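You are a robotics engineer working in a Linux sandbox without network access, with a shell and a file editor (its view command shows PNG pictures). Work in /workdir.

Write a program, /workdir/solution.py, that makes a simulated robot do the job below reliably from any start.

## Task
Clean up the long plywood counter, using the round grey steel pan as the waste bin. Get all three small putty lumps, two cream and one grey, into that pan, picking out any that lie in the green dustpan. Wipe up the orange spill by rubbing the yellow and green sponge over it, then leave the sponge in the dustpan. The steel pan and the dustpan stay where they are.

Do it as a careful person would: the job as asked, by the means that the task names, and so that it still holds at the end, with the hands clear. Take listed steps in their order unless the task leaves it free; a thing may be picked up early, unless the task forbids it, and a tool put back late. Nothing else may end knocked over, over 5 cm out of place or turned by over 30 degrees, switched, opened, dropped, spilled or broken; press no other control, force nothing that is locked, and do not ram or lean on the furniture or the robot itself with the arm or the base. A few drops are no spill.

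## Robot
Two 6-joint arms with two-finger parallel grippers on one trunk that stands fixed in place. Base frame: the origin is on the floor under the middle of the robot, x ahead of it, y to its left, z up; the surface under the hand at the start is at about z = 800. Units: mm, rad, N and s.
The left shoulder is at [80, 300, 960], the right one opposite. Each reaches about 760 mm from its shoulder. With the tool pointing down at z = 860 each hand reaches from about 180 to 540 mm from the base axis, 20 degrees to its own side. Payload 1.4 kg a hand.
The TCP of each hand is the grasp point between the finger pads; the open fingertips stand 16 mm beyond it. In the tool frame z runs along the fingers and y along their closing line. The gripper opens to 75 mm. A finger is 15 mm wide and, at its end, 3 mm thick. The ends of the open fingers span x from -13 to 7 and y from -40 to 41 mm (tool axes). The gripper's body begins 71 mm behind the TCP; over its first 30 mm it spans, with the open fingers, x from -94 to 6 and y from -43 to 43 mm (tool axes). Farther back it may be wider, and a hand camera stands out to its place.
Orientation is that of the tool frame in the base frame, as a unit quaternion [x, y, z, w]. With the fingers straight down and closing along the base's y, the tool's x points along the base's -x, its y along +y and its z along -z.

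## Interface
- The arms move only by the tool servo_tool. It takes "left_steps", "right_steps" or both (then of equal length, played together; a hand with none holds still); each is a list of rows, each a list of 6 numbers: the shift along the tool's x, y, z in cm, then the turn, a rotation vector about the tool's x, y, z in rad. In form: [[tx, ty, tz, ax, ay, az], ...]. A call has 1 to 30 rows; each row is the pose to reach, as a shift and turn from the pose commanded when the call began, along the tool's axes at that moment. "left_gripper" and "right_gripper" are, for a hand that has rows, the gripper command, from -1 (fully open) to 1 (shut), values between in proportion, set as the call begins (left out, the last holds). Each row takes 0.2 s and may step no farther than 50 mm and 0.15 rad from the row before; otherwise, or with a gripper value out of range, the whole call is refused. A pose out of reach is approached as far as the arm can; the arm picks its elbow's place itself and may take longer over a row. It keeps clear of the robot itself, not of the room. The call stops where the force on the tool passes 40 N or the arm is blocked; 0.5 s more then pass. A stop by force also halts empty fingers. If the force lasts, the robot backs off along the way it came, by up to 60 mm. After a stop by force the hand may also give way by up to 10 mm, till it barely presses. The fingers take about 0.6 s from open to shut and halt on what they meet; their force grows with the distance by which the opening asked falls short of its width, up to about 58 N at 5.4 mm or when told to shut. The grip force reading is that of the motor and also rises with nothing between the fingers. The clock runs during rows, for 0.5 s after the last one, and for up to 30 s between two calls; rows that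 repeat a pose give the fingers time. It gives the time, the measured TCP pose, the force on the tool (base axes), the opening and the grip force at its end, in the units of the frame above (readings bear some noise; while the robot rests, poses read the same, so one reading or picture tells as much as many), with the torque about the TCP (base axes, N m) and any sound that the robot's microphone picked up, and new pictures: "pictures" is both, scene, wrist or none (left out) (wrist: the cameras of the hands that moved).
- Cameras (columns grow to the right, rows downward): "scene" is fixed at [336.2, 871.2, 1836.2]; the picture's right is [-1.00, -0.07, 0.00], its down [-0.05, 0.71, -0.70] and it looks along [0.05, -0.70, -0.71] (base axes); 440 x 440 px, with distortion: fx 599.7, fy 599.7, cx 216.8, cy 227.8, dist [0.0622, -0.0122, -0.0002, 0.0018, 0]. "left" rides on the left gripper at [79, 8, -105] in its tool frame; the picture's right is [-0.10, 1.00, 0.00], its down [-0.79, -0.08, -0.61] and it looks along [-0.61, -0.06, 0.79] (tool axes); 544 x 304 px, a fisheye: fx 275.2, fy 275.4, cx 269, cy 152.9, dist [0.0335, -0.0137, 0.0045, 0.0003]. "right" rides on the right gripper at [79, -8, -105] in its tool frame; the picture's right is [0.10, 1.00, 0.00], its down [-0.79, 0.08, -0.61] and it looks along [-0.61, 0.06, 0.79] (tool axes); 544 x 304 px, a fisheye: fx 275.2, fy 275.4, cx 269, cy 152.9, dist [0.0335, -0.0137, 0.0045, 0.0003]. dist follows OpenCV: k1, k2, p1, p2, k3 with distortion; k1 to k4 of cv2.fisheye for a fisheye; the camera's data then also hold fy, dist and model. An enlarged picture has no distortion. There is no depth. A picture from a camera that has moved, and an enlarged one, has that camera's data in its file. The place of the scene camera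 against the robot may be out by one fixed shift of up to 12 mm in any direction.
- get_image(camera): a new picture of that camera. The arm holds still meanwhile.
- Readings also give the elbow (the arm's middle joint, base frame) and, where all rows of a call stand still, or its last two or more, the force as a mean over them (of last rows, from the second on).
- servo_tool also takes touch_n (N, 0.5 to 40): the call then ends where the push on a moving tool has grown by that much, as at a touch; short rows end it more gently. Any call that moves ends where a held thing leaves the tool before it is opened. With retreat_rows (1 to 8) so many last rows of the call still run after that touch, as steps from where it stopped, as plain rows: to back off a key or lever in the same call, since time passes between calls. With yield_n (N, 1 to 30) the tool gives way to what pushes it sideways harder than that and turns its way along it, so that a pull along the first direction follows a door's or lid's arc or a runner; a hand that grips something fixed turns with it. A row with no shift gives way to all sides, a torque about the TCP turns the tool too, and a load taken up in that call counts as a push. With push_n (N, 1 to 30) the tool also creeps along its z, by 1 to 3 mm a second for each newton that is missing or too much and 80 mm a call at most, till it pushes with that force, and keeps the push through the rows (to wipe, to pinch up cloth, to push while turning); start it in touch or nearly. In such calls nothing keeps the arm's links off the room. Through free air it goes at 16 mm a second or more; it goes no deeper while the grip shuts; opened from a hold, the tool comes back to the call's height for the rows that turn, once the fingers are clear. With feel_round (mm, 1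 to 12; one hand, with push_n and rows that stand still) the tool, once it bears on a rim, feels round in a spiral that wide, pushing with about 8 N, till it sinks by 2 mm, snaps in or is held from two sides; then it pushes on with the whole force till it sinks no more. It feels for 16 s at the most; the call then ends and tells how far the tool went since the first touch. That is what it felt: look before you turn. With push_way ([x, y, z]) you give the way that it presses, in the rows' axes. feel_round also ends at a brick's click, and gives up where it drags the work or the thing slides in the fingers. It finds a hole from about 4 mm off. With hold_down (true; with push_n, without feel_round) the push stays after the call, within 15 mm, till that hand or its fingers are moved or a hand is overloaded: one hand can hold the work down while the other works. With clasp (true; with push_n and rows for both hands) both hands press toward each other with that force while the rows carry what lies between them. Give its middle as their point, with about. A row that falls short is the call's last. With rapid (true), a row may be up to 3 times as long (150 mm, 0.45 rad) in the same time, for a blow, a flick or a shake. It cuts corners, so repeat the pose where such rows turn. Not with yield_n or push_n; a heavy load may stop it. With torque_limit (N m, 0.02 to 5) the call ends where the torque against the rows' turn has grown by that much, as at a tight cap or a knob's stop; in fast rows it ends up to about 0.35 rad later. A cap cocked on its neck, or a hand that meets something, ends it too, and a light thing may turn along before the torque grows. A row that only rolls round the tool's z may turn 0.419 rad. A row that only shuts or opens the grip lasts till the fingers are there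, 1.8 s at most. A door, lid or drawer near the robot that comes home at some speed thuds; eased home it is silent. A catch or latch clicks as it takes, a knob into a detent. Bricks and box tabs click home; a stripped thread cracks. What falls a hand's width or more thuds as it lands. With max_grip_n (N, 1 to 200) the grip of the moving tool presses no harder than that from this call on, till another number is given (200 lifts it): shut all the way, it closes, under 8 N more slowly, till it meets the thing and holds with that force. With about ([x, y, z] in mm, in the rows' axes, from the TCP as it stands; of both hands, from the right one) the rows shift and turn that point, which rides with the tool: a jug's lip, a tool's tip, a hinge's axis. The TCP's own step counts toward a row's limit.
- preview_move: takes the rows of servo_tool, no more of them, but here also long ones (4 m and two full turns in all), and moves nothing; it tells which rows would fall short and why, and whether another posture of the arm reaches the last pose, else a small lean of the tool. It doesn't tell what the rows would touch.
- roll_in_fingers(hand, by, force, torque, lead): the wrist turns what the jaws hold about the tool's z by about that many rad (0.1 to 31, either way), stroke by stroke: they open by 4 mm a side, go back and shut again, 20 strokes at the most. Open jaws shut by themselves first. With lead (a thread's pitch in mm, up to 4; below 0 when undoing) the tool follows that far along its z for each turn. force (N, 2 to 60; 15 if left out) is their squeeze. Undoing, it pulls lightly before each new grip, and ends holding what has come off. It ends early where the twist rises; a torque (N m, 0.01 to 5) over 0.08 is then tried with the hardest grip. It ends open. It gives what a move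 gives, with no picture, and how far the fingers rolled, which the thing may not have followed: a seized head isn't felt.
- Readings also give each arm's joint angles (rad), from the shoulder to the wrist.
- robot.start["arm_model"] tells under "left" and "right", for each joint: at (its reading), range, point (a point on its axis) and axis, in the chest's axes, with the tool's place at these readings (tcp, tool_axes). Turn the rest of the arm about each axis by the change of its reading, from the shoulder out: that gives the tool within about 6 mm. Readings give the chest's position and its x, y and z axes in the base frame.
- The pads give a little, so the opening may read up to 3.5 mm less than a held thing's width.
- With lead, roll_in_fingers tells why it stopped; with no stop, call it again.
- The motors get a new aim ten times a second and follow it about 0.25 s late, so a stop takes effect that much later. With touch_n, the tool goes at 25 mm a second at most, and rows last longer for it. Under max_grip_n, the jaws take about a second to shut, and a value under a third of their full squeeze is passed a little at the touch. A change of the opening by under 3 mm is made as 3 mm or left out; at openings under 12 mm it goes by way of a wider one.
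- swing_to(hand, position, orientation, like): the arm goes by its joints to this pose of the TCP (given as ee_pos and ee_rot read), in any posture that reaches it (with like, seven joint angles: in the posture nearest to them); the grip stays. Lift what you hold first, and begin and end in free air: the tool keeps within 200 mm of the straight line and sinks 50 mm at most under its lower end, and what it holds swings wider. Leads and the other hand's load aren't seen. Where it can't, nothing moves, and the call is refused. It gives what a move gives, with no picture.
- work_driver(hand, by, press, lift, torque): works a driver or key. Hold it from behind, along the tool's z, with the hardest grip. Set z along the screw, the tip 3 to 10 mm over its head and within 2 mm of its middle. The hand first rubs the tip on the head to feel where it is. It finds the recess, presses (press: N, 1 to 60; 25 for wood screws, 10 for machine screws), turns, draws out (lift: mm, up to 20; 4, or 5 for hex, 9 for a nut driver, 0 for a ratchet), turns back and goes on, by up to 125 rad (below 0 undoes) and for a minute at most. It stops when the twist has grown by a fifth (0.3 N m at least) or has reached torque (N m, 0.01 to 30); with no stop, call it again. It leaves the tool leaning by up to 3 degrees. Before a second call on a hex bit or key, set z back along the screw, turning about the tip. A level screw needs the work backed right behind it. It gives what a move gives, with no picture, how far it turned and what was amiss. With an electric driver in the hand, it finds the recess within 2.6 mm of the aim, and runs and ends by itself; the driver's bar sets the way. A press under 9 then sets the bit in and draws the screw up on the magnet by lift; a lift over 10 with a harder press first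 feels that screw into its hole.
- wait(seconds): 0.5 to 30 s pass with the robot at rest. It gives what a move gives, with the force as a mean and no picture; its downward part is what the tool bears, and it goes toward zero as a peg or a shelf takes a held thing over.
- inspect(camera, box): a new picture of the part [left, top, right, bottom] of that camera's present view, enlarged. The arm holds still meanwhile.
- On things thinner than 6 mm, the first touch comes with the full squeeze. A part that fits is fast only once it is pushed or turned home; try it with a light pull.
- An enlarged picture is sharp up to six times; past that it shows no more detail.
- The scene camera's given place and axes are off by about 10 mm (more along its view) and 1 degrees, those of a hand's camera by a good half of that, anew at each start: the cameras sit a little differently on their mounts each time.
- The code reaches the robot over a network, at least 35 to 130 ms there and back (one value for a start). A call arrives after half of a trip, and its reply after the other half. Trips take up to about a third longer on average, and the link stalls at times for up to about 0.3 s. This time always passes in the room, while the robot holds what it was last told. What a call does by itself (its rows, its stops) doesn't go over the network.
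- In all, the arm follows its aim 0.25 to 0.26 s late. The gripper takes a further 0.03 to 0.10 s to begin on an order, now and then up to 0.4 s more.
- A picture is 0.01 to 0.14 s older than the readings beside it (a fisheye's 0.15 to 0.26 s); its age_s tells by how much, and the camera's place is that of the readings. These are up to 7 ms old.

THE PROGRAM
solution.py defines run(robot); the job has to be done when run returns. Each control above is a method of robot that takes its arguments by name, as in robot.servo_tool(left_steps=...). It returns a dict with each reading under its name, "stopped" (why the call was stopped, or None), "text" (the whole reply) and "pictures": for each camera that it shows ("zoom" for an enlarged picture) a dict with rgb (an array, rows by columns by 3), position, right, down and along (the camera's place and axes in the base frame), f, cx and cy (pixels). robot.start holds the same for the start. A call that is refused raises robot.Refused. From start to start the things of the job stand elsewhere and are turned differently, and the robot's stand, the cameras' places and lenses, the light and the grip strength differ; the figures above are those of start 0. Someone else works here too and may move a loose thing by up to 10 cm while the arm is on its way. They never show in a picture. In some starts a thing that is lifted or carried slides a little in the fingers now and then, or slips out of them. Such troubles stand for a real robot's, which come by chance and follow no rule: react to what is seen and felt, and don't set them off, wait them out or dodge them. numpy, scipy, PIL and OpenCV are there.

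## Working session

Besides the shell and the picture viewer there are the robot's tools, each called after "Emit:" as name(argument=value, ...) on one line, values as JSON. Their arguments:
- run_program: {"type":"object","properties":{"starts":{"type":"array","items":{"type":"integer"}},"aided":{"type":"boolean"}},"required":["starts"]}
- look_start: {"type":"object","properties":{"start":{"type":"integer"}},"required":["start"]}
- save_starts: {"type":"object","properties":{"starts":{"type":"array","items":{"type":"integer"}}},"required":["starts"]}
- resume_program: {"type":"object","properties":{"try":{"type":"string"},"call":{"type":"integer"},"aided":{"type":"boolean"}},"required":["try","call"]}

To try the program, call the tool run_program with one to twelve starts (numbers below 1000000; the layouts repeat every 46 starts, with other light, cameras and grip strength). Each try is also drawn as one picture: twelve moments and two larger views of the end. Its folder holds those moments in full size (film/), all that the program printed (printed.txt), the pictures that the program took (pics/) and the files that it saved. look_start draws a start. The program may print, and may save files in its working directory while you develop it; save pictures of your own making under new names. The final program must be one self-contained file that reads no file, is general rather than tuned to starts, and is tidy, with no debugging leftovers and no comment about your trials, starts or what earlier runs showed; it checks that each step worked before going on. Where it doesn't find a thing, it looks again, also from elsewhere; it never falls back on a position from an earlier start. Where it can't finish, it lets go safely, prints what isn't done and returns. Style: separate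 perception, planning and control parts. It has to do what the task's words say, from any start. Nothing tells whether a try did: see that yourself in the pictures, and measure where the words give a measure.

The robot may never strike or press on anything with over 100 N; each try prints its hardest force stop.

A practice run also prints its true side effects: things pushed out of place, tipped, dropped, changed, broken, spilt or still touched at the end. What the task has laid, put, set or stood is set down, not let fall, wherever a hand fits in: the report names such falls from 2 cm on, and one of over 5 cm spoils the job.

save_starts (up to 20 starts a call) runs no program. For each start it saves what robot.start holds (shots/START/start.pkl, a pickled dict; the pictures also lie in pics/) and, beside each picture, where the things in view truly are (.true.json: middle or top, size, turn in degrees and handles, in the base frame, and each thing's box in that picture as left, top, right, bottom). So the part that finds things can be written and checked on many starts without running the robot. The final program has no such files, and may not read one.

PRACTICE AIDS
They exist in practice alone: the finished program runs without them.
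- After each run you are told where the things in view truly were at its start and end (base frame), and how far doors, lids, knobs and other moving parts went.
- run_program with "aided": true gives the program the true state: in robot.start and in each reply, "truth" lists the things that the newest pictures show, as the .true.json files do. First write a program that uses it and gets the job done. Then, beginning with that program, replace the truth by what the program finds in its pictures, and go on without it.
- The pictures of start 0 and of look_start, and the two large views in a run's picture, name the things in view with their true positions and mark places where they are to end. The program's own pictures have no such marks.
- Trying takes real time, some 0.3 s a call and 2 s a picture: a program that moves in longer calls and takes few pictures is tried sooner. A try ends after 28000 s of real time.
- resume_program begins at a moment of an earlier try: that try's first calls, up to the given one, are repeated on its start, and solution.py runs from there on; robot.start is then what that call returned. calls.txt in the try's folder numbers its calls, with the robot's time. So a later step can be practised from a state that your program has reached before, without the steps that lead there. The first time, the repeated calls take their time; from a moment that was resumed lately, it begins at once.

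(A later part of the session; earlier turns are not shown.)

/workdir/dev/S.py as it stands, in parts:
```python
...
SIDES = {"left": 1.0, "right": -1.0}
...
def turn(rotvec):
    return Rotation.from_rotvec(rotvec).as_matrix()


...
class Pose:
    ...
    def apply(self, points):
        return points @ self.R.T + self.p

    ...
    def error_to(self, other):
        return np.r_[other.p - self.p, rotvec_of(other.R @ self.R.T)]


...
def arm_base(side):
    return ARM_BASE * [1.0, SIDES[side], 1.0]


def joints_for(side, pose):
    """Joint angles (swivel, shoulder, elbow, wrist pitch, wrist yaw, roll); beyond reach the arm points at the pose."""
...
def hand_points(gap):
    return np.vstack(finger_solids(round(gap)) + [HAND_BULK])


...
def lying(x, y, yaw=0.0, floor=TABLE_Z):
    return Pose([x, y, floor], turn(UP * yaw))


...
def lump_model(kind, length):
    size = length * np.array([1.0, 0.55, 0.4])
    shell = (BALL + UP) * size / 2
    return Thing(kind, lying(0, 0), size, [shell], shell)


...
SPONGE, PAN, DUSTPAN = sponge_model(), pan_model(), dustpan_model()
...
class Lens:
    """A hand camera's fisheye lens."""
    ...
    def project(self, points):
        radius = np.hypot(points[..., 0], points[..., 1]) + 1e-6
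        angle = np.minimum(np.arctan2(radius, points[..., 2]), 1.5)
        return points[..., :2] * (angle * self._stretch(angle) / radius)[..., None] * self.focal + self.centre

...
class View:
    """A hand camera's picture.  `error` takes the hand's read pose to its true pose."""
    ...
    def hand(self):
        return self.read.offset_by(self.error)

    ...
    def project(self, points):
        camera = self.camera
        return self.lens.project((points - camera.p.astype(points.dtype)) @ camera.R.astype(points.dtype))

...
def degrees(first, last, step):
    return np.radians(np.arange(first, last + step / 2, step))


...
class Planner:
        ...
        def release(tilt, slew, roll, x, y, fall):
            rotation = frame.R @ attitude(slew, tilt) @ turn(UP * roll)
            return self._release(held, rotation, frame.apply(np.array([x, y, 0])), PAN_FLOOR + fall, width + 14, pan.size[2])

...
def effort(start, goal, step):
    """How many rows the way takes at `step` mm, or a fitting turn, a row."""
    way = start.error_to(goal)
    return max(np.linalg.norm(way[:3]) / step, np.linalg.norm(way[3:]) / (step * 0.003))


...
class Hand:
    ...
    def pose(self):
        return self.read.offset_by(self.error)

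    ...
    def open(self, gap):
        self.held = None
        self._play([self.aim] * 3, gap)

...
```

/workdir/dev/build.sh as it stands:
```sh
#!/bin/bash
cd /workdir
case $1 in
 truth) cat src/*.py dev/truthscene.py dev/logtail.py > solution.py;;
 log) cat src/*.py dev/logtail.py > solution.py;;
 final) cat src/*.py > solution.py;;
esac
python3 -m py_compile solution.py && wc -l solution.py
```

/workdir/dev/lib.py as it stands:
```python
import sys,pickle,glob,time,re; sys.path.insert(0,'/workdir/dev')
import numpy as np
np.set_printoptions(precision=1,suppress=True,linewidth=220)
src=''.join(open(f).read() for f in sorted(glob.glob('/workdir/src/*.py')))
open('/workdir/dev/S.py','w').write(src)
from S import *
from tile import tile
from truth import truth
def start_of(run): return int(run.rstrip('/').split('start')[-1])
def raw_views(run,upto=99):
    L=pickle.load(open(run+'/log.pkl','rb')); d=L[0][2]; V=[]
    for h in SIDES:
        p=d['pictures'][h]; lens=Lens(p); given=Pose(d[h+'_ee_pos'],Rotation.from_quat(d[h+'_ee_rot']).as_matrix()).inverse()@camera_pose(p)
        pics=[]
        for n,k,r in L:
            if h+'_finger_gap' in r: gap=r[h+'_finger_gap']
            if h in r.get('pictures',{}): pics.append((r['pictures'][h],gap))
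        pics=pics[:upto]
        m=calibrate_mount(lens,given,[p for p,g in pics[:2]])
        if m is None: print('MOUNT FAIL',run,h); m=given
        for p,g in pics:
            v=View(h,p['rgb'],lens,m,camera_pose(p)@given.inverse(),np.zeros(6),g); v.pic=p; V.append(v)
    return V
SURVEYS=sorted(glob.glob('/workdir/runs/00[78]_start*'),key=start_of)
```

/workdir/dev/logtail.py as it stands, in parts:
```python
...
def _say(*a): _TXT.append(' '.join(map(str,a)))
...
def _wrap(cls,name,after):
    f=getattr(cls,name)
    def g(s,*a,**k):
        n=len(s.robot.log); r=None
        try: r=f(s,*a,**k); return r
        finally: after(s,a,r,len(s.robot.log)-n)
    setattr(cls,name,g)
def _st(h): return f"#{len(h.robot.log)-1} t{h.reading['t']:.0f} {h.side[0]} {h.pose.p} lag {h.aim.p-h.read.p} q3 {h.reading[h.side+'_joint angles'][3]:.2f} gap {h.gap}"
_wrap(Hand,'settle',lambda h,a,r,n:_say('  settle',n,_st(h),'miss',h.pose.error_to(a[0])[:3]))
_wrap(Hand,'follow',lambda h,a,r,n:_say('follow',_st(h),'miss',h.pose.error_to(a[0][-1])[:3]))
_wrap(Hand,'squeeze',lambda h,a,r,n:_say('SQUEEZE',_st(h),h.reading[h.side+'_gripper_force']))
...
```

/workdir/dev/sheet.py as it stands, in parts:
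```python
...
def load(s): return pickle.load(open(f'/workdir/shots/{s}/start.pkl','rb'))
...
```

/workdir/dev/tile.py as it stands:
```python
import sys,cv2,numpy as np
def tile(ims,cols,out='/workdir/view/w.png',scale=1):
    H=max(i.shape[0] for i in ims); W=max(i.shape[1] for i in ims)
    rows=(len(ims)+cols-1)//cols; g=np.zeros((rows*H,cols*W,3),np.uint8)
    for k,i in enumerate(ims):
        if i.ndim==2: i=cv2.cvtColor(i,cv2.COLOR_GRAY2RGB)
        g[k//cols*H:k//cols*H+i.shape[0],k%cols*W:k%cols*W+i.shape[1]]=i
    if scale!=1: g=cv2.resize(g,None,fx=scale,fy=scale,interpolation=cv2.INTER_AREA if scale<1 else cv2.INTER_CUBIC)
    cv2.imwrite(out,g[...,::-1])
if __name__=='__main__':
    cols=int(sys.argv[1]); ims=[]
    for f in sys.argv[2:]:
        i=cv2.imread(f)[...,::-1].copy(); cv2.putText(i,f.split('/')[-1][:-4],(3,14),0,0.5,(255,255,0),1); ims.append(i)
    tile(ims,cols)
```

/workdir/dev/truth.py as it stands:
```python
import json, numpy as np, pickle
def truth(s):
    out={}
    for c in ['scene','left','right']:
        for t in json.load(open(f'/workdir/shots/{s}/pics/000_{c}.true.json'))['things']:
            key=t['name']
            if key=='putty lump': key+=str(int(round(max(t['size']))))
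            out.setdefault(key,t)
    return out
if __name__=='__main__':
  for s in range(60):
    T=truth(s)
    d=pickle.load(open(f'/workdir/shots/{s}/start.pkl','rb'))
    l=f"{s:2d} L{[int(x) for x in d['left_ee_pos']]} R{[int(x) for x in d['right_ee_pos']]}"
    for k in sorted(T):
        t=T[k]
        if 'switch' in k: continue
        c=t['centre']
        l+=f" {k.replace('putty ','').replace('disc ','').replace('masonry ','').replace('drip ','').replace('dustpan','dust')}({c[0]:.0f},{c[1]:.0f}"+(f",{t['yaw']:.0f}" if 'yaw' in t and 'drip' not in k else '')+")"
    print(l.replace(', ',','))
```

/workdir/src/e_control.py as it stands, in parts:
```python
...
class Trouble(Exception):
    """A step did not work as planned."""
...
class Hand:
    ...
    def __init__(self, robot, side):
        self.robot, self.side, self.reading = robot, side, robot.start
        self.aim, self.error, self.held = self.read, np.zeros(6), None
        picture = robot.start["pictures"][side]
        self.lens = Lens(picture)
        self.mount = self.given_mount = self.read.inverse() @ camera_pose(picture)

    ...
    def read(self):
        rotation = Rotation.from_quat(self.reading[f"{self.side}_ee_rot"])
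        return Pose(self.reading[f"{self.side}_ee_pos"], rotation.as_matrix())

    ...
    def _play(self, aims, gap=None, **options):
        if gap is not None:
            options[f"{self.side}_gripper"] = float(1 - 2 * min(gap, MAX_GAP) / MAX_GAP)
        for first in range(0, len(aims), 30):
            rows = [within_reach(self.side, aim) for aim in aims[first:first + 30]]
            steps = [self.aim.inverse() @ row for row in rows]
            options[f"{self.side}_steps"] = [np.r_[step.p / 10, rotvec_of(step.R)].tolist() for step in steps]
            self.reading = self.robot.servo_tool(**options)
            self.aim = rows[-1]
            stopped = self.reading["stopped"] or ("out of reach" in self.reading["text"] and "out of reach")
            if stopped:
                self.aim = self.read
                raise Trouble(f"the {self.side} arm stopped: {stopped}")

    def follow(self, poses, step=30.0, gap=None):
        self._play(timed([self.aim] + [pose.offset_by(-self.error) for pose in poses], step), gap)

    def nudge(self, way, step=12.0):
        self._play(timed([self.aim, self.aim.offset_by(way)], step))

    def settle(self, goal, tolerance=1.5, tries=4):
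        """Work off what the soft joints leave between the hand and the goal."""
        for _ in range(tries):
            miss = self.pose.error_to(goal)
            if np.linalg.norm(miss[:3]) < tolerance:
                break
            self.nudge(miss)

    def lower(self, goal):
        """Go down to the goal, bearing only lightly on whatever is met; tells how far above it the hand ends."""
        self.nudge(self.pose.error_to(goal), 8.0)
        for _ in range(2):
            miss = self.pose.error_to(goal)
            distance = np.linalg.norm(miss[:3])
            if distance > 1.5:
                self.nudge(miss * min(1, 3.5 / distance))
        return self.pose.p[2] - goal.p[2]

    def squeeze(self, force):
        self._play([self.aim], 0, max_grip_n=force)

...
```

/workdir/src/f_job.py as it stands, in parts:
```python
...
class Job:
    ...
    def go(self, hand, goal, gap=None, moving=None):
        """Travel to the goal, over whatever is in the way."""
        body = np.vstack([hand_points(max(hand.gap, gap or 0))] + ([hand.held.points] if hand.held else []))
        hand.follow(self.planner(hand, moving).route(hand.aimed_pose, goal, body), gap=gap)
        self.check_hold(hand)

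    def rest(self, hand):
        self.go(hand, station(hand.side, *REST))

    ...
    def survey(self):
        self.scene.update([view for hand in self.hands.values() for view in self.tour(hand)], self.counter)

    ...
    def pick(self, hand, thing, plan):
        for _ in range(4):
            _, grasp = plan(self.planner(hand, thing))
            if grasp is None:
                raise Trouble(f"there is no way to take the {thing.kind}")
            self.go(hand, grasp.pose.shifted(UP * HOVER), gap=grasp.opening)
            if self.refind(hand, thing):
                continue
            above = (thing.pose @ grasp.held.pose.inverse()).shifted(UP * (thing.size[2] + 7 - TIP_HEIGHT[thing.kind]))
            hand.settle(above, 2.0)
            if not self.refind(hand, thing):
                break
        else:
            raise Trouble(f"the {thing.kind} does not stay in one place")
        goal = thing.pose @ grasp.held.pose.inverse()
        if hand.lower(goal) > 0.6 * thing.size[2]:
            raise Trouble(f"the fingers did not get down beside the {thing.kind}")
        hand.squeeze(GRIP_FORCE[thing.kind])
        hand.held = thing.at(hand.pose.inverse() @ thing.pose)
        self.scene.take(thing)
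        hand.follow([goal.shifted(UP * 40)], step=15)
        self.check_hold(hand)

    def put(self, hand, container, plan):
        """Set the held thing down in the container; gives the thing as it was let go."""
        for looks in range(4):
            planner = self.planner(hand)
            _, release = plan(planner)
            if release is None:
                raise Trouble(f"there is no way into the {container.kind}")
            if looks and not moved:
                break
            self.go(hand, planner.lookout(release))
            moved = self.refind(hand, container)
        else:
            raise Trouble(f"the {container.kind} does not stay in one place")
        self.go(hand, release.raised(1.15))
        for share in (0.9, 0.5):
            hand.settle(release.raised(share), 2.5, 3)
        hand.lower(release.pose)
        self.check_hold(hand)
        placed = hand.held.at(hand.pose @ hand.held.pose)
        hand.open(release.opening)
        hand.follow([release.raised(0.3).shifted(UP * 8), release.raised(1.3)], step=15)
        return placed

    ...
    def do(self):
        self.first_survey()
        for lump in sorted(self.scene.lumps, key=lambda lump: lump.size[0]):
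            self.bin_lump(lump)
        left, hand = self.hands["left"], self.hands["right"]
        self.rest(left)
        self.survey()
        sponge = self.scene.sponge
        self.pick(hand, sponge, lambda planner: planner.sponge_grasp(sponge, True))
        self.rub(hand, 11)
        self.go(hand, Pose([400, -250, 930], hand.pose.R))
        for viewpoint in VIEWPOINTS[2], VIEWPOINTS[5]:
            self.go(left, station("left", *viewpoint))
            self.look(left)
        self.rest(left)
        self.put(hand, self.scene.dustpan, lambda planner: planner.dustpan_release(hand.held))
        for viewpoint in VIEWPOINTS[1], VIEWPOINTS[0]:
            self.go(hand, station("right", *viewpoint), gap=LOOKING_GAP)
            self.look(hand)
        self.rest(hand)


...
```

```bash
cd /workdir; python3 - <<'E'
import sys; sys.path.insert(0,'dev')
from lib import *
np.set_printoptions(precision=0)
def rd(r,h): return Pose(r[h+'_ee_pos'],Rotation.from_quat(r[h+'_ee_rot']).as_matrix())
for s in (15,3,0,12,34,19,28,32):
    L=pickle.load(open(f'runs/013_start{s}/log.pkl','rb'))
    aim={h:rd(L[0][2],h) for h in SIDES}; hist={h:[] for h in SIDES}
    for i,(n,k,r) in enumerate(L):
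        for h in SIDES:
            if h+'_steps' in k:
                st=np.array(k[h+'_steps'][-1]); aim[h]=aim[h]@Pose(st[:3]*10,turn(st[3:]))
                q=np.array(r[h+'_joint angles'])[[1,3,4]]
                hist[h].append((joints_for(h,aim[h])[1:4]-q)*1000)
                if h+'_gripper' in k and len(k[h+'_steps'])==3 and abs(st).max()<1e-4:
                    R=rd(r,h).R
                    print(s,h,i,'z',round(rd(r,h).p[2]),'tilt',round(np.degrees(np.arccos(-R[2,2]))),'gap',r[h+'_finger_gap'],*hist[h][-6:])
E
```

```text
15 left 67 z 834 tilt 46 gap 32.5 [ 8.  1. -2.] [10. -5. -5.] [ 9.  0. -7.] [15. -6.  4.] [12.  2. -1.] [12.  2.  1.]
15 left 96 z 840 tilt 47 gap 40.6 [ 6. -1. -3.] [ 4.  7. -9.] [  7.   1. -10.] [ 3. -1. -5.] [-2. -4. -1.] [-2. -4. -1.]
15 right 126 z 852 tilt 51 gap 50.5 [10. -3. -5.] [  2.   2. -12.] [ 27.   8. -10.] [30.  5.  4.] [30. 14.  5.] [31. 14.  5.]
3 left 67 z 827 tilt 41 gap 32.3 [ 4.  1. -1.] [ 12.  -8. -11.] [ 17. -14.  -8.] [ 17. -13.  -8.] [ 17. -16.  -8.] [ 17. -16.  -9.]
3 left 92 z 838 tilt 38 gap 40.5 [ 16. -14.  -8.] [ 18. -16.  -7.] [ 22. -28.   1.] [ 9. -7. -1.] [ 1.  6. -1.] [ 1.  5. -5.]
3 right 117 z 846 tilt 42 gap 51.5 [  6.   0. -17.] [ 4.  1. -9.] [ 27.  -6. -12.] [34. -8. -8.] [34.  1. -9.] [ 36.   3. -18.]
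3 right 200 z 827 tilt 4 gap 75.0 [13.  4. -2.] [ 6.  6. -2.] [ 6. 12. -7.] [13.  9. -8.] [17.  4. -6.] [11.  4. -6.]
0 left 70 z 827 tilt 41 gap 32.4 [ 12. -11.  -2.] [ 13. -10.  -2.] [ 3.  6. -3.] [-0.  6.  6.] [-2.  9. 13.] [-2.  9.  9.]
0 left 95 z 837 tilt 43 gap 40.5 [  3.   5. -25.] [ 11.  -7. -14.] [14. -1. -3.] [15.  1.  7.] [16.  3. 12.] [18. -2. 23.]
0 right 125 z 839 tilt 45 gap 49.8 [  1.  -3. -24.] [  6.  -2. -27.] [  6.   0. -18.] [ 5.  2. -9.] [ 5.  4. -3.] [ 5.  4. -3.]
0 right 208 z 826 tilt 23 gap 75.0 [12. -4.  5.] [ 11.   8. -10.] [  8.  12. -15.] [ 11.  15. -23.] [ 12.  12. -16.] [ 9.  2. -4.]
12 left 68 z 833 tilt 44 gap 31.6 [ 19. -10.   4.] [13. -1.  1.] [ 14. -11.  -7.] [ 10.  -4. -13.] [ 11.  -2. -14.] [ 12.  -2. -15.]
12 left 94 z 845 tilt 39 gap 40.0 [-15.  -3.  -1.] [ 12. -12.  -9.] [ 10.  -9. -11.] [ 10.  -3. -16.] [ 13.  -7. -15.] [ 13.  -7. -17.]
12 right 125 z 838 tilt 49 gap 50.4 [ 11.   2. -22.] [10. -2. -7.] [ 17. -18.  -5.] [  8.  -3. -13.] [ -1.   8. -16.] [-1.  5. -7.]
12 right 208 z 834 tilt 20 gap 74.8 [  5.   4. -10.] [-4.  4. -5.] [ 13.   9. -13.] [16.  1. -5.] [23. -3.  5.] [23. -3.  5.]
34 left 65 z 839 tilt 57 gap 30.2 [18. -8. -7.] [ 18. -16.  -8.] [ 14. -10.  -9.] [ 19. -17.  -6.] [ 20. -23.   2.] [ 24. -26.   4.]
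34 left 89 z 842 tilt 59 gap 39.2 [ 18. -15. -14.] [ 17. -19.  -8.] [ 20. -28.   3.] [ 19. -25.   7.] [ 15. -12.   2.] [ 17. -16.   4.]
34 right 112 z 860 tilt 64 gap 51.2 [ 11.  -4. -19.] [ 11. -10. -22.] [  6.  -6. -13.] [ 16. -26.  -1.] [ 14. -24.   1.] [ 12.  -5. -20.]
34 right 195 z 825 tilt 28 gap 75.0 [17. -9.  5.] [12.  2. -7.] [ 14.  15. -18.] [ 16.  15. -12.] [22. 11. -3.] [13. -5. -2.]
19 left 69 z 828 tilt 11 gap 32.2 [ 5.  7. -4.] [ 1. -1. -4.] [ 6.  5. -4.] [12.  4. -2.] [13.  6. -5.] [11. -3.  5.]
19 left 94 z 834 tilt 25 gap 40.3 [12. -9.  2.] [ 7. -6. -2.] [12.  3. -7.] [ 15.  10. -10.] [ 17.  15. -10.] [17.  0. -1.]
19 right 118 z 837 tilt 52 gap 50.6 [ 18. -32.  -8.] [  8.  -9. -27.] [  9.  -7. -14.] [  8.  -1. -10.] [ 3.  0. -7.] [ 3.  0. -8.]
28 left 71 z 828 tilt 25 gap 32.5 [  4. -11.   6.] [-5. -9. -0.] [  9.   6. -20.] [  7.   9. -13.] [11.  7. -5.] [11.  7. -6.]
28 left 98 z 832 tilt 24 gap 40.5 [12.  3. -7.] [15.  1. -5.] [11.  1. -9.] [2. 2. 1.] [-6.  5. -1.] [-6.  5. -3.]
28 right 124 z 829 tilt 26 gap 51.4 [11.  5. -7.] [12. -5.  1.] [ 29.  -7. -16.] [ 25.   9. -23.] [ 33.   4. -14.] [18. -3. -0.]
28 right 205 z 829 tilt 13 gap 74.6 [ 4. -1. -2.] [  1. -10.   0.] [  6.  10. -11.] [12.  3. -3.] [14.  2. -6.] [10.  2. -6.]
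32 left 70 z 833 tilt 56 gap 32.3 [ 8. -4. -4.] [ 18. -22.   0.] [ 26. -31.  10.] [11.  2. -4.] [ 0.  4. -1.] [2. 1. 2.]
32 left 93 z 837 tilt 58 gap 39.6 [ 12.  -9. -16.] [ 17. -16.  -4.] [12. -8. -3.] [ 8. -0. -4.] [10. -5. -2.] [12. -8.  3.]
32 right 119 z 858 tilt 61 gap 51.2 [ 2. -4. -9.] [  4.  -7. -15.] [ 11. -17. -19.] [  7.  -8. -20.] [-2.  1. -8.] [ 0.  1. -8.]
32 right 201 z 834 tilt 24 gap 74.8 [11.  5. -8.] [ 8.  1. -3.] [ 5.  6. -5.] [12.  7. -8.] [15. -1. -3.] [11. -1.  2.]
```

```bash
cd /workdir; cat > dev/odd.py <<'E'
import pickle,sys,numpy as np
# things that moved while no hand was near them
for run in sys.argv[1:]:
    try: L=pickle.load(open(run+'/log.pkl','rb'))
    except Exception: continue
    last={}; near={}
    for i,(n,k,r) in enumerate(L):
        H=[np.array(r[h+'_ee_pos']) for h in('left','right') if h+'_ee_pos' in r]
        for key,c in last.items():
            for h in H: near[key]=min(near.get(key,1e9),np.linalg.norm(h-c))
        for t in r.get('truth',[]):
            key=t['name']+(str(min((36,50,70),key=lambda n:abs(n-max(t['size'])))) if t['name']=='putty lump' else '')
            c=np.array(t['centre'])
            if key in last and np.linalg.norm(c-last[key])>4 and near.get(key,1e9)>45 and c[2]<835 and not (abs(c[2]-last[key][2])>2): print(run,i,key,last[key],c,round(near[key]))
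            last[key]=c; near[key]=min([np.linalg.norm(h-c) for h in H]+[1e9])
E
python3 dev/odd.py runs/*
```

```text
runs/009_start0 56 sponge [394. 110. 820.] [489.  12. 821.] 145
runs/009_start0 61 sponge [397. 110. 818.] [489.  15. 818.] 141
runs/009_start0 66 sponge [402. 109. 817.] [488.  19. 818.] 134
runs/009_start0 71 sponge [406. 110. 817.] [488.  25. 817.] 129
runs/011_start0 97 putty lump36 [627.  18. 811.] [640.  19. 811.] 47
runs/011_start0 124 putty lump50 [583.  12. 816.] [579.   8. 816.] 49
runs/011_start34 91 putty lump36 [697.  20. 810.] [720.  27. 810.] 46
runs/011_start34 117 putty lump36 [720.  26. 810.] [722.  41. 810.] 77
runs/011_start43 122 putty lump50 [680.  19. 814.] [680.  47. 814.] 47
runs/011_start43 122 putty lump36 [725.  11. 810.] [729.  14. 812.] 65
runs/011_start5 121 putty lump50 [649.  11. 814.] [652.   6. 814.] 60
runs/013_start12 94 putty lump36 [642. -11. 811.] [646. -10. 811.] 57
runs/013_start15 123 putty lump36 [640. -38. 811.] [647. -31. 811.] 50
runs/013_start15 126 putty lump50 [607. -21. 814.] [596. -23. 814.] 48
runs/013_start15 126 putty lump36 [650. -29. 811.] [645. -63. 811.] 47
runs/013_start19 118 putty lump36 [508. 145. 811.] [503. 142. 811.] 46
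runs/013_start28 124 putty lump50 [491. -37. 814.] [489. -41. 814.] 53
runs/013_start32 119 putty lump50 [693.  -3. 814.] [689. -30. 814.] 45
runs/013_start32 119 putty lump36 [725.  -6. 811.] [738.  -3. 811.] 62
runs/013_start34 112 putty lump50 [680.   6. 814.] [670.   6. 814.] 59
runs/013_start34 112 putty lump36 [716.  15. 810.] [712.  50. 810.] 52
```

```bash
cd /workdir; cat dev/tile.py dev/truth.py; cat > dev/data.py <<'E'
from lib import *
def _key(t): return t['name']+(str(min((36,50,70),key=lambda n:abs(n-max(t['size'])))) if t['name']=='putty lump' else '')
def load(run):
    """Views as the run made them; each has .call, .truth (dict) and .held."""
    L=pickle.load(open(run+'/log.pkl','rb')); W=pickle.load(open(run+'/views.pkl','rb'))
    T={}
    try:
        for t in truth_list(start_of(run)): T[_key(t)]=t
    except Exception: pass
    for n,k,r in L[::-1]:
        for t in r.get('truth',[]): T[_key(t)]=t
    at=[]
    for n,k,r in L:
        for t in r.get('truth',[]): T[_key(t)]=t
        at.append(dict(T))
    V=[]
    for w in W:
        p=L[w['call']][2]['pictures'][w['side']]
        v=View(w['side'],p['rgb'],Lens(p),Pose(*w['mount']),Pose(*w['read']),w['error'],w['gap'],[w['held'][1]] if w['held'] else [])
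        v.call,v.truth,v.held,v.gap=w['call'],at[w['call']],w['held'],w['gap']; V.append(v)
    return V
def truth_list(s):
    import json
    out=[]
    for f in glob.glob(f'/workdir/shots/{s}/pics/*.true.json'):
        d=json.load(open(f)); out+= d if isinstance(d,list) else d.get('things',[])
    return out
def true_thing(T,k):
    t=T[k]; c=t['centre']
    if k=='sponge':
        q=np.array(t['corners']); e=max((q[1]-q[0])[:2],(q[2]-q[1])[:2],key=np.linalg.norm); return SPONGE.at(lying(c[0],c[1],np.arctan2(e[1],e[0]),c[2]-16))
    y=np.radians(t.get('yaw',0))
    if k=='drip pan': return PAN.at(lying(c[0],c[1]))
    if k=='dustpan': return DUSTPAN.at(lying(c[0],c[1],y)@Pose([38,0,0],np.eye(3)))
    n=int(k[-2:]); return lump_model('grey lump' if n==36 else 'cream lump',n).at(lying(c[0],c[1],y,t['foot_top_z'][0]))
def draw(v,things,col=(255,0,255),im=None):
    im=v.rgb.copy() if im is None else im
    for t in things:
        for s in t.solids:
            cv2.polylines(im,[cv2.convexHull(np.round(v.project(t.pose.apply(s))).astype(np.int32))],True,col,1)
    return im
def save(ims,cols,name='w'):
    from PIL import Image
    ims=[np.dstack([i]*3) if i.ndim==2 else i for i in ims]
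    ims=[(np.clip(i,0,1)*255).astype(np.uint8) if i.dtype!=np.uint8 else i for i in ims]
    while len(ims)%cols: ims.append(np.zeros_like(ims[0]))
    Image.fromarray(np.vstack([np.hstack(ims[i:i+cols]) for i in range(0,len(ims),cols)])).save(f'/workdir/view/{name}.png')
KEYS=['dustpan','drip pan','sponge','putty lump70','putty lump50','putty lump36']
E
cd dev; python3 - <<'E'
from data import *
V=load('/workdir/runs/013_start3')
print([(v.call,v.side[0],v.held and v.held[0]) for v in V])
save([v.rgb for v in V[2:14]],3)
E
```

```text
import sys,cv2,numpy as np
def tile(ims,cols,out='/workdir/view/w.png',scale=1):
    H=max(i.shape[0] for i in ims); W=max(i.shape[1] for i in ims)
    rows=(len(ims)+cols-1)//cols; g=np.zeros((rows*H,cols*W,3),np.uint8)
    for k,i in enumerate(ims):
        if i.ndim==2: i=cv2.cvtColor(i,cv2.COLOR_GRAY2RGB)
        g[k//cols*H:k//cols*H+i.shape[0],k%cols*W:k%cols*W+i.shape[1]]=i
    if scale!=1: g=cv2.resize(g,None,fx=scale,fy=scale,interpolation=cv2.INTER_AREA if scale<1 else cv2.INTER_CUBIC)
    cv2.imwrite(out,g[...,::-1])
if __name__=='__main__':
    cols=int(sys.argv[1]); ims=[]
    for f in sys.argv[2:]:
        i=cv2.imread(f)[...,::-1].copy(); cv2.putText(i,f.split('/')[-1][:-4],(3,14),0,0.5,(255,255,0),1); ims.append(i)
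    tile(ims,cols)
import json, numpy as np, pickle
def truth(s):
    out={}
    for c in ['scene','left','right']:
        for t in json.load(open(f'/workdir/shots/{s}/pics/000_{c}.true.json'))['things']:
            key=t['name']
            if key=='putty lump': key+=str(int(round(max(t['size']))))
            out.setdefault(key,t)
    return out
if __name__=='__main__':
  for s in range(60):
    T=truth(s)
    d=pickle.load(open(f'/workdir/shots/{s}/start.pkl','rb'))
    l=f"{s:2d} L{[int(x) for x in d['left_ee_pos']]} R{[int(x) for x in d['right_ee_pos']]}"
    for k in sorted(T):
        t=T[k]
        if 'switch' in k: continue
        c=t['centre']
        l+=f" {k.replace('putty ','').replace('disc ','').replace('masonry ','').replace('drip ','').replace('dustpan','dust')}({c[0]:.0f},{c[1]:.0f}"+(f",{t['yaw']:.0f}" if 'yaw' in t and 'drip' not in k else '')+")"
    print(l.replace(', ',','))
[(3, 'l', None), (6, 'r', None), (9, 'l', None), (12, 'l', None), (15, 'l', None), (18, 'l', None), (21, 'l', None), (24, 'l', None), (28, 'r', None), (31, 'r', None), (34, 'r', None), (37, 'r', None), (40, 'r', None), (43, 'r', None), (48, 'l', None), (54, 'l', None), (62, 'l', 'grey lump'), (72, 'l', None), (78, 'l', None), (85, 'l', 'cream lump'), (97, 'r', None), (100, 'r', None), (109, 'r', 'cream lump'), (122, 'l', None), (125, 'l', None), (128, 'l', None), (131, 'l', None), (134, 'l', None), (137, 'l', None), (141, 'r', None), (144, 'r', None), (147, 'r', None), (150, 'r', None), (153, 'r', None), (156, 'r', None), (160, 'r', None), (166, 'r', None), (174, 'r', 'sponge'), (185, 'l', None), (188, 'l', None), (193, 'r', 'sponge'), (204, 'r', None), (207, 'r', None)]
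```

View /workdir/view/w.png

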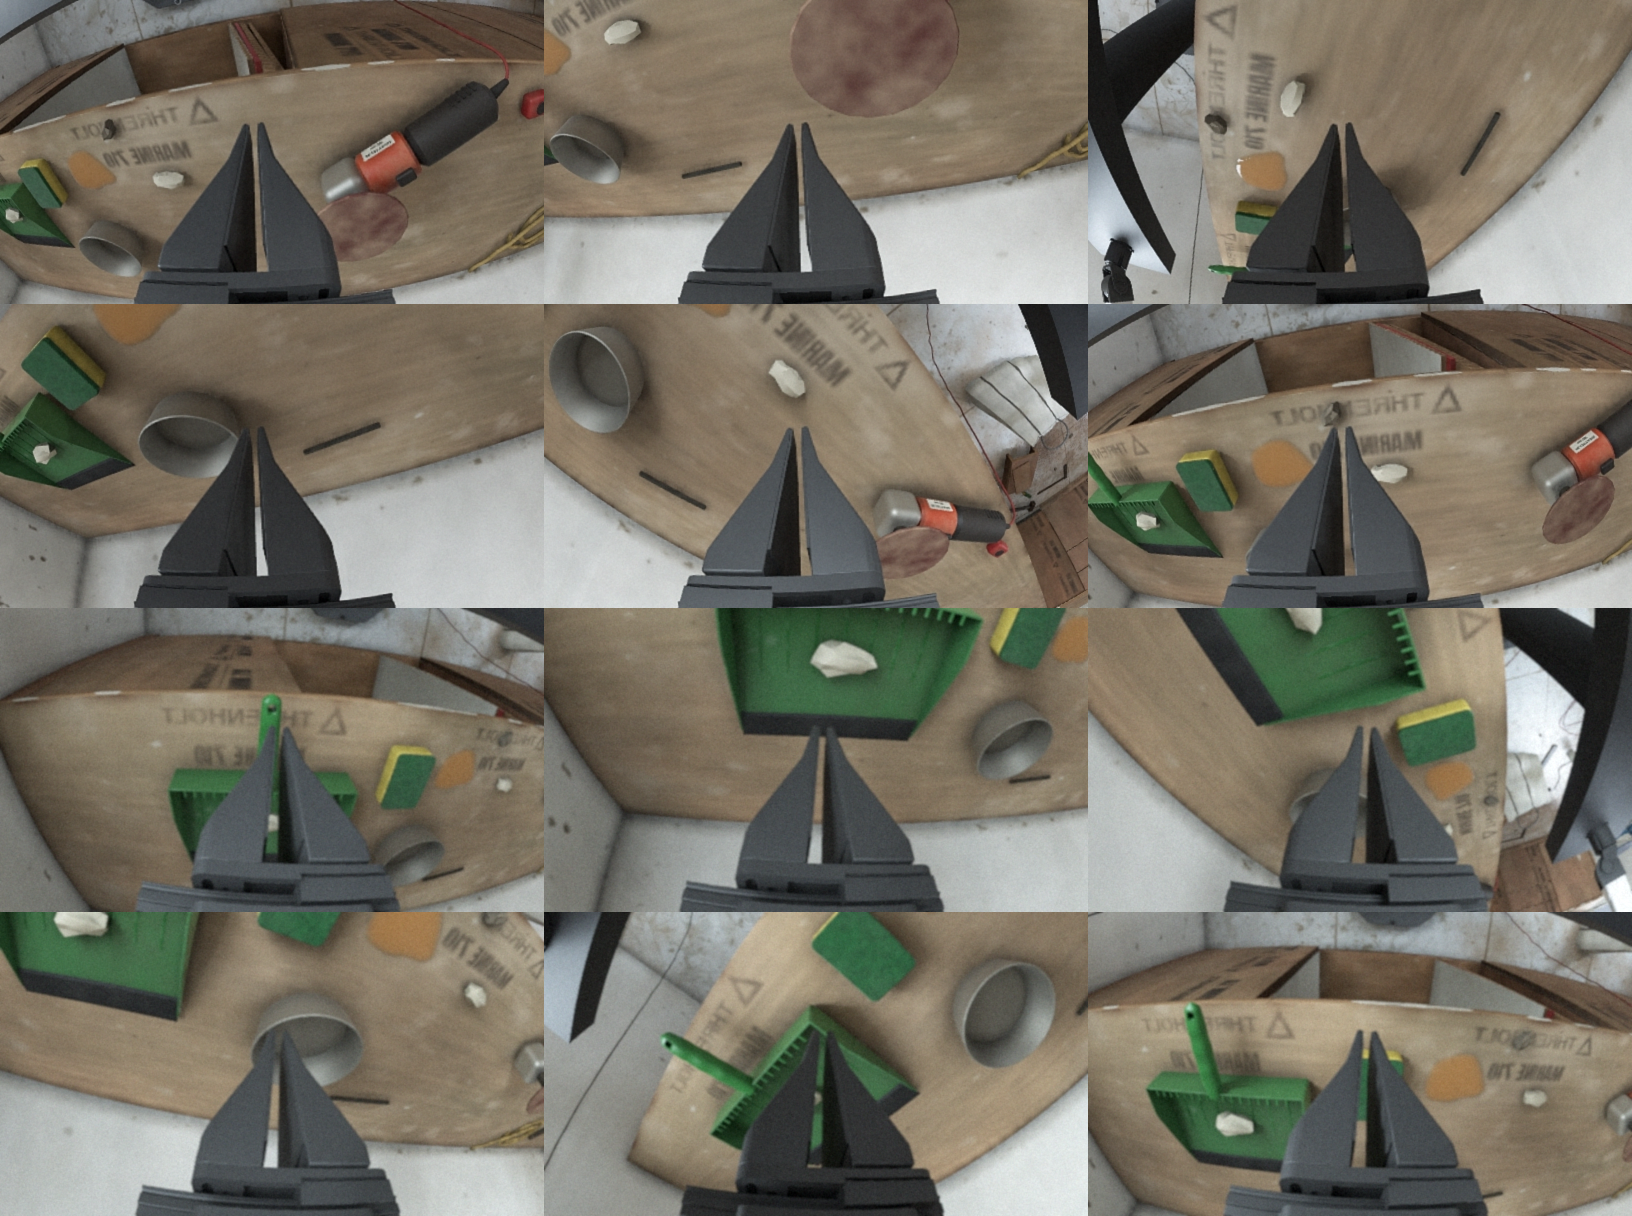

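```bash
cd /workdir; python3 - <<'E'
import sys; sys.path.insert(0,'dev')
from lib import *
def rd(r,h): return Pose(r[h+'_ee_pos'],Rotation.from_quat(r[h+'_ee_rot']).as_matrix())
rows=[]
for run in glob.glob('runs/013*')+glob.glob('runs/011*'):
    L=pickle.load(open(run+'/log.pkl','rb'))
    aim={h:rd(L[0][2],h) for h in SIDES}
    for i,(n,k,r) in enumerate(L):
        for h in SIDES:
            if h+'_steps' in k:
                st=np.array(k[h+'_steps'][-1]); old=aim[h]; aim[h]=old@Pose(st[:3]*10,turn(st[3:]))
                d=aim[h].p-old.p; p=rd(r,h).p; tilt=np.degrees(np.arccos(-aim[h].R[2,2]))
                if d[2]<-8 and p[2]>(858 if tilt>30 else 835) and abs(st[3:]).max()<0.1: rows.append((np.linalg.norm((p-arm_base(h))[:2]),tilt,(aim[h].p-p)[2],r[h+'_contact_force'][2]))
rows=np.array(rows)
for lo,hi in ((200,350),(350,450),(450,550),(550,650),(650,800)):
    m=(rows[:,0]>=lo)&(rows[:,0]<hi)
    if m.any(): print(lo,hi,m.sum(),np.percentile(rows[m,2],[0,10,50,90,100]),np.percentile(rows[m,3],[0,10,50,90,100]))
E
```

```text
200 350 3 [-5.2 -5.2 -5.1 -2.2 -1.5] [0.  0.2 0.9 0.9 0.9]
350 450 21 [-5.8 -5.7 -4.4 -1.4  4. ] [-1.2 -0.3  1.3  2.4  2.8]
450 550 42 [-11.3  -7.9  -6.7  -3.7   6. ] [-2.2  0.   1.4  2.1  3.5]
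550 650 37 [-11.5  -4.6  -2.3   2.4   4.1] [-2.  -1.3 -0.3  0.9  1.8]
650 800 27 [-4.3 -3.7 -1.6  2.1  3.2] [-1.2 -0.8  0.   0.9  1.7]<stdin>:12: RuntimeWarning: invalid value encountered in arccos
```

```bash
cd /workdir; python3 - <<'E'
import re
p='src/e_control.py'; s=open(p).read()
s=s.replace('''        self.aim, self.error, self.held = self.read, np.zeros(6), None
''','''        self.aim, self.error, self.held, self.adrift = self.read, np.zeros(6), None, False
''')
s=s.replace('''            self.aim = rows[-1]
            stopped = self.reading["stopped"] or ("out of reach" in self.reading["text"] and "out of reach")
            if stopped:
                self.aim = self.read
                raise Trouble(f"the {self.side} arm stopped: {stopped}")
''','''            self.aim = rows[-1]
            self._check_arrival()

    def _check_arrival(self):
        stopped = self.reading["stopped"]
        if stopped or "out of reach" in self.reading["text"]:
            self.adrift = True
            if stopped or effort(self.read, self.aim, 30.0) > 1:
                self.aim = self.read
                raise Trouble(f"the {self.side} arm stopped: {stopped or 'out of reach'}")

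    def retake_aim(self):
        """After a move fell short the motors' aim is unknown; a move by the joints, in free air, sets it anew."""
        if self.adrift:
            self.reading = self.robot.swing_to(hand=self.side, position=self.aim.p.tolist(),
                                               orientation=Rotation.from_matrix(self.aim.R).as_quat().tolist(),
                                               like=list(self.reading[f"{self.side}_joint angles"]))
            self.adrift = False
''')
a=s.index('    def lower('); b=s.index('    def squeeze(')
s=s[:a]+'''    def lower(self, goal, give):
        """Go down to the goal, the aim at most `give` mm under the hand; tells how far above the goal the hand ends."""
        for _ in range(12):
            miss = self.pose.error_to(goal)
            slack = give - (self.read.p[2] - self.aim.p[2])
            if slack < 1 or (miss[2] > -1.2 and np.hypot(*miss[:2]) < 3):
                break
            self.nudge(miss * min(1, max(slack, 4) / np.linalg.norm(miss[:3])), 8.0)
        return self.pose.p[2] - goal.p[2]

'''+s[b:]
open(p,'w').write(s)
p='src/f_job.py'; s=open(p).read()
s=s.replace("hand.lower(goal) >","hand.lower(goal, 17.0) >").replace("hand.lower(release.pose)","hand.lower(release.pose, 12.0)")
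s=s.replace('''        body = np.vstack([hand_points(max''','''        hand.retake_aim()
        body = np.vstack([hand_points(max''')
s=s.replace('''        self.rest(left)
        self.survey()''','''        self.rest(left)
        self.rest(hand)
        self.survey()''')
open(p,'w').write(s)
p='dev/logtail.py'; s=open(p).read()
s=s.replace("_wrap(Hand,'follow'","_wrap(Hand,'lower',lambda h,a,r,n:_say('  lower',n,_st(h),'miss',h.pose.error_to(a[0])[:3]))\n_wrap(Hand,'follow'")
open(p,'w').write(s)
E
dev/build.sh truth
```

```text
1101 solution.py
```

Emit:
run_program(starts=[7,9,1,39,2,15,19,22], aided=true)

```text
start 7: the program ran to its end; ended at 431 s after 230 calls; force stops 0; side effects: none; picture: runs/014_start7/film.png
truly, at the start (base frame, mm): putty lump middle [500.0, -320.0, 818.0], turned -90.0 degrees; drip pan middle [566.0, -30.0, 825.0], turned 23.0 degrees; putty lump middle [450.0, 240.0, 810.0], turned -106.0 degrees; putty lump middle [348.0, 187.0, 807.0], turned 56.0 degrees; sponge middle [368.0, -109.0, 816.0]; dustpan middle [462.0, -320.0, 832.0], turned 0.0 degrees; disc sander switch middle [426.0, 480.0, 871.0], slid to -0.0 (shut 0.0, open 12.0); disc sander middle [423.0, 486.0, 856.0], turned -58.0 degrees; masonry bit middle [720.0, 149.0, 805.0], turned -82.0 degrees
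truly, at the end (base frame, mm): putty lump middle [553.0, -54.0, 822.0], turned 24.0 degrees; drip pan middle [565.0, -31.0, 825.0], turned 23.0 degrees; putty lump middle [568.0, -14.0, 814.0], turned -46.0 degrees; putty lump middle [606.0, -19.0, 811.0], turned -120.0 degrees; sponge middle [493.0, -322.0, 820.0]; dustpan middle [462.0, -320.0, 832.0], turned 0.0 degrees; disc sander switch middle [426.0, 480.0, 871.0], slid to -0.0 (shut 0.0, open 12.0); disc sander middle [423.0, 486.0, 856.0], turned -58.0 degrees; chalk line reel middle [373.0, 745.0, 813.0], turned -80.0 degrees
truly, parts that move: disc sander switch slides from 0 (shut) to 12 (open) mm: -0 at the start, -0 to -0 on the way, -0 at the end

start 9: the program ran to its end; ended at 421 s after 225 calls; force stops 0; side effects: none; picture: runs/014_start9/film.png
truly, at the start (base frame, mm): putty lump middle [449.0, -269.0, 818.0], turned -91.0 degrees; drip pan middle [558.0, 48.0, 825.0], turned -88.0 degrees; putty lump middle [450.0, 212.0, 810.0], turned -75.0 degrees; putty lump middle [340.0, 157.0, 807.0], turned -1.0 degrees; sponge middle [364.0, -63.0, 816.0]; dustpan middle [411.0, -268.0, 832.0], turned -1.0 degrees; disc sander switch middle [376.0, 530.0, 871.0], slid to -0.0 (shut 0.0, open 12.0); disc sander middle [373.0, 536.0, 856.0], turned -58.0 degrees; masonry bit middle [670.0, 199.0, 805.0], turned -82.0 degrees
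truly, at the end (base frame, mm): putty lump middle [577.0, 67.0, 826.0], turned 29.0 degrees; drip pan middle [558.0, 48.0, 825.0], turned -88.0 degrees; putty lump middle [534.0, 57.0, 814.0], turned -49.0 degrees; putty lump middle [562.0, 54.0, 811.0], turned -75.0 degrees; sponge middle [457.0, -272.0, 820.0]; dustpan middle [412.0, -268.0, 832.0], turned -1.0 degrees; disc sander switch middle [376.0, 530.0, 871.0], slid to -0.0 (shut 0.0, open 12.0); disc sander middle [373.0, 536.0, 856.0], turned -58.0 degrees
truly, parts that move: disc sander switch slides from 0 (shut) to 12 (open) mm: -0 at the start, -0 to -0 on the way, -0 at the end

start 1: the program ran to its end; ended at 428 s after 225 calls; force stops 0; side effects: none; picture: runs/014_start1/film.png
truly, at the start (base frame, mm): putty lump middle [500.0, -270.0, 818.0], turned -90.0 degrees; drip pan middle [631.0, -29.0, 825.0], turned -41.0 degrees; putty lump middle [568.0, 174.0, 810.0], turned 95.0 degrees; putty lump middle [413.0, 212.0, 807.0], turned 48.0 degrees; sponge middle [363.0, -62.0, 816.0]; dustpan middle [462.0, -270.0, 832.0], turned 0.0 degrees; disc sander switch middle [426.0, 530.0, 871.0], slid to -0.0 (shut 0.0, open 12.0); disc sander middle [423.0, 536.0, 856.0], turned -58.0 degrees; masonry bit middle [720.0, 199.0, 805.0], turned -82.0 degrees
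truly, at the end (base frame, mm): putty lump middle [641.0, -8.0, 818.0], turned 39.0 degrees; drip pan middle [633.0, -29.0, 825.0], turned -41.0 degrees; putty lump middle [649.0, -40.0, 814.0], turned -174.0 degrees; putty lump middle [673.0, -19.0, 811.0], turned -13.0 degrees; sponge middle [498.0, -269.0, 820.0]; dustpan middle [462.0, -270.0, 832.0], turned 0.0 degrees; disc sander switch middle [426.0, 530.0, 871.0], slid to -0.0 (shut 0.0, open 12.0); disc sander middle [423.0, 536.0, 856.0], turned -58.0 degrees
truly, parts that move: disc sander switch slides from 0 (shut) to 12 (open) mm: -0 at the start, -0 to -0 on the way, -0 at the end

start 39: the program ran to its end; ended at 449 s after 230 calls; force stops 0; side effects: none; picture: runs/014_start39/film.png
truly, at the start (base frame, mm): putty lump middle [550.0, -270.0, 818.0], turned -90.0 degrees; drip pan middle [645.0, 25.0, 825.0], turned -130.0 degrees; putty lump middle [549.0, 301.0, 810.0], turned -122.0 degrees; putty lump middle [394.0, 202.0, 807.0], turned -112.0 degrees; sponge middle [473.0, -49.0, 816.0]; dustpan middle [512.0, -270.0, 832.0], turned 0.0 degrees; disc sander switch middle [476.0, 530.0, 871.0], slid to -0.0 (shut 0.0, open 12.0); disc sander middle [473.0, 536.0, 856.0], turned -58.0 degrees; masonry bit middle [770.0, 199.0, 805.0], turned -82.0 degrees
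truly, at the end (base frame, mm): putty lump middle [644.0, 14.0, 818.0], turned 13.0 degrees; drip pan middle [645.0, 25.0, 825.0], turned -130.0 degrees; putty lump middle [663.0, 51.0, 814.0], turned 171.0 degrees; putty lump middle [688.0, 18.0, 811.0], turned -82.0 degrees; sponge middle [543.0, -262.0, 820.0]; dustpan middle [512.0, -270.0, 832.0], turned 0.0 degrees; disc sander switch middle [476.0, 530.0, 871.0], slid to -0.0 (shut 0.0, open 12.0); disc sander middle [473.0, 536.0, 856.0], turned -58.0 degrees
truly, parts that move: disc sander switch slides from 0 (shut) to 12 (open) mm: -0 at the start, -0 to -0 on the way, -0 at the end

start 2: the program ran to its end; ended at 437 s after 227 calls; force stops 0; side effects: none; picture: runs/014_start2/film.png
truly, at the start (base frame, mm): putty lump middle [500.0, -270.0, 818.0], turned -90.0 degrees; drip pan middle [571.0, -12.0, 825.0], turned 79.0 degrees; putty lump middle [508.0, 283.0, 810.0], turned 36.0 degrees; putty lump middle [372.0, 161.0, 807.0], turned -37.0 degrees; sponge middle [416.0, -57.0, 816.0]; dustpan middle [462.0, -270.0, 832.0], turned 0.0 degrees; disc sander switch middle [426.0, 530.0, 871.0], slid to -0.0 (shut 0.0, open 12.0); disc sander middle [423.0, 536.0, 856.0], turned -58.0 degrees; masonry bit middle [720.0, 199.0, 805.0], turned -82.0 degrees
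truly, at the end (base frame, mm): putty lump middle [550.0, -28.0, 823.0], turned 71.0 degrees; drip pan middle [570.0, -12.0, 825.0], turned 79.0 degrees; putty lump middle [588.0, 4.0, 815.0], turned -23.0 degrees; putty lump middle [583.0, -19.0, 812.0], turned -43.0 degrees; sponge middle [489.0, -257.0, 820.0]; dustpan middle [462.0, -270.0, 832.0], turned 0.0 degrees; disc sander switch middle [426.0, 530.0, 871.0], slid to -0.0 (shut 0.0, open 12.0); disc sander middle [423.0, 536.0, 856.0], turned -58.0 degrees
truly, parts that move: disc sander switch slides from 0 (shut) to 12 (open) mm: -0 at the start, -0 to -0 on the way, -0 at the end

start 15: the program ran to its end; ended at 466 s after 235 calls; force stops 0; side effects: none; picture: runs/014_start15/film.png
truly, at the start (base frame, mm): putty lump middle [500.0, -320.0, 818.0], turned -90.0 degrees; drip pan middle [611.0, -33.0, 825.0], turned 5.0 degrees; putty lump middle [505.0, 128.0, 810.0], turned -86.0 degrees; putty lump middle [359.0, 132.0, 807.0], turned -163.0 degrees; sponge middle [464.0, -126.0, 816.0]; dustpan middle [462.0, -320.0, 832.0], turned 0.0 degrees; disc sander switch middle [426.0, 480.0, 871.0], slid to -0.0 (shut 0.0, open 12.0); disc sander middle [423.0, 486.0, 856.0], turned -58.0 degrees; masonry bit middle [720.0, 149.0, 805.0], turned -82.0 degrees
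truly, at the end (base frame, mm): putty lump middle [620.0, -37.0, 818.0], turned 48.0 degrees; drip pan middle [612.0, -33.0, 825.0], turned 5.0 degrees; putty lump middle [574.0, -42.0, 814.0], turned -91.0 degrees; putty lump middle [647.0, -58.0, 811.0], turned -177.0 degrees; sponge middle [506.0, -310.0, 820.0]; dustpan middle [462.0, -320.0, 832.0], turned 0.0 degrees; disc sander switch middle [426.0, 480.0, 871.0], slid to -0.0 (shut 0.0, open 12.0); disc sander middle [423.0, 486.0, 856.0], turned -58.0 degrees; chalk line reel middle [373.0, 745.0, 813.0], turned -80.0 degrees
truly, parts that move: disc sander switch slides from 0 (shut) to 12 (open) mm: -0 at the start, -0 to -0 on the way, -0 at the end

start 19: the program ran to its end; ended at 421 s after 222 calls; force stops 0; side effects: none; picture: runs/014_start19/film.png
truly, at the start (base frame, mm): putty lump middle [450.0, -220.0, 818.0], turned -90.0 degrees; drip pan middle [530.0, 135.0, 825.0], turned -149.0 degrees; putty lump middle [335.0, 223.0, 810.0], turned 91.0 degrees; putty lump middle [423.0, 367.0, 807.0], turned -106.0 degrees; sponge middle [370.0, -49.0, 816.0]; dustpan middle [412.0, -220.0, 832.0], turned 0.0 degrees; disc sander middle [373.0, 586.0, 856.0], turned -58.0 degrees; masonry bit middle [670.0, 249.0, 805.0], turned -82.0 degrees
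truly, at the end (base frame, mm): putty lump middle [527.0, 160.0, 818.0], turned 59.0 degrees; drip pan middle [530.0, 135.0, 825.0], turned -149.0 degrees; putty lump middle [563.0, 130.0, 814.0], turned 169.0 degrees; putty lump middle [502.0, 171.0, 811.0], turned 34.0 degrees; sponge middle [439.0, -224.0, 820.0]; dustpan middle [412.0, -220.0, 832.0], turned 0.0 degrees; disc sander switch middle [376.0, 580.0, 871.0], slid to -0.0 (shut 0.0, open 12.0); disc sander middle [373.0, 586.0, 856.0], turned -58.0 degrees
truly, parts that move: disc sander switch slides from 0 (shut) to 12 (open) mm: -0 at the start, -0 to -0 on the way, -0 at the end

start 22: the program ran to its end; ended at 429 s after 231 calls; force stops 0; side effects: none; picture: runs/014_start22/film.png
truly, at the start (base frame, mm): putty lump middle [550.0, -320.0, 818.0], turned -90.0 degrees; drip pan middle [657.0, -62.0, 825.0], turned -108.0 degrees; putty lump middle [646.0, 191.0, 810.0], turned -15.0 degrees; putty lump middle [420.0, 278.0, 807.0], turned -171.0 degrees; sponge middle [426.0, -119.0, 816.0]; dustpan middle [512.0, -320.0, 832.0], turned 0.0 degrees; disc sander switch middle [476.0, 480.0, 871.0], slid to -0.0 (shut 0.0, open 12.0); disc sander middle [473.0, 486.0, 856.0], turned -58.0 degrees; socket box plug middle [230.0, -767.0, 1220.0], turned -180.0 degrees; masonry bit middle [770.0, 149.0, 805.0], turned -82.0 degrees
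truly, at the end (base frame, mm): putty lump middle [671.0, -46.0, 818.0], turned 12.0 degrees; drip pan middle [656.0, -62.0, 825.0], turned -108.0 degrees; putty lump middle [675.0, -81.0, 814.0], turned 9.0 degrees; putty lump middle [662.0, -107.0, 811.0], turned 170.0 degrees; sponge middle [549.0, -322.0, 820.0]; dustpan middle [513.0, -320.0, 832.0], turned 0.0 degrees; disc sander switch middle [476.0, 480.0, 871.0], slid to -0.0 (shut 0.0, open 12.0); disc sander middle [473.0, 486.0, 856.0], turned -58.0 degrees; socket box plug middle [230.0, -767.0, 1220.0], turned -180.0 degrees; chalk line reel middle [423.0, 745.0, 813.0], turned -80.0 degrees
truly, parts that move: disc sander switch slides from 0 (shut) to 12 (open) mm: -0 at the start, -0 to -0 on the way, -0 at the end
```

```bash
cd /workdir/dev; cat > mkcache.py <<'E'
from data import *
import os
os.makedirs('/workdir/dev/cache',exist_ok=True)
for run in sys.argv[1:]:
    V=load(run); print(run,len(V))
E
python3 - <<'E'
from data import *
ims=[]
for run in sorted(glob.glob('/workdir/runs/01[34]_*')):
    V=load(run); row=[]
    for v in V[14:16]:
        t=true_thing(v.truth,'putty lump36'); u,w=v.project(t.middle).astype(int); u=np.clip(u,50,494); w=np.clip(w,50,254)
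        c=(slice(w-50,w+50),slice(u-50,u+50))
        row+=[draw(v,[t])[c] if v is V[14] else v.rgb[c],(0.5-v.warm[c]*2)*v.open[c],(0.5+v.light[c]*0.7)*v.open[c]]
    ims+=row
save(ims,12)
E
```

```text
(no output)
```

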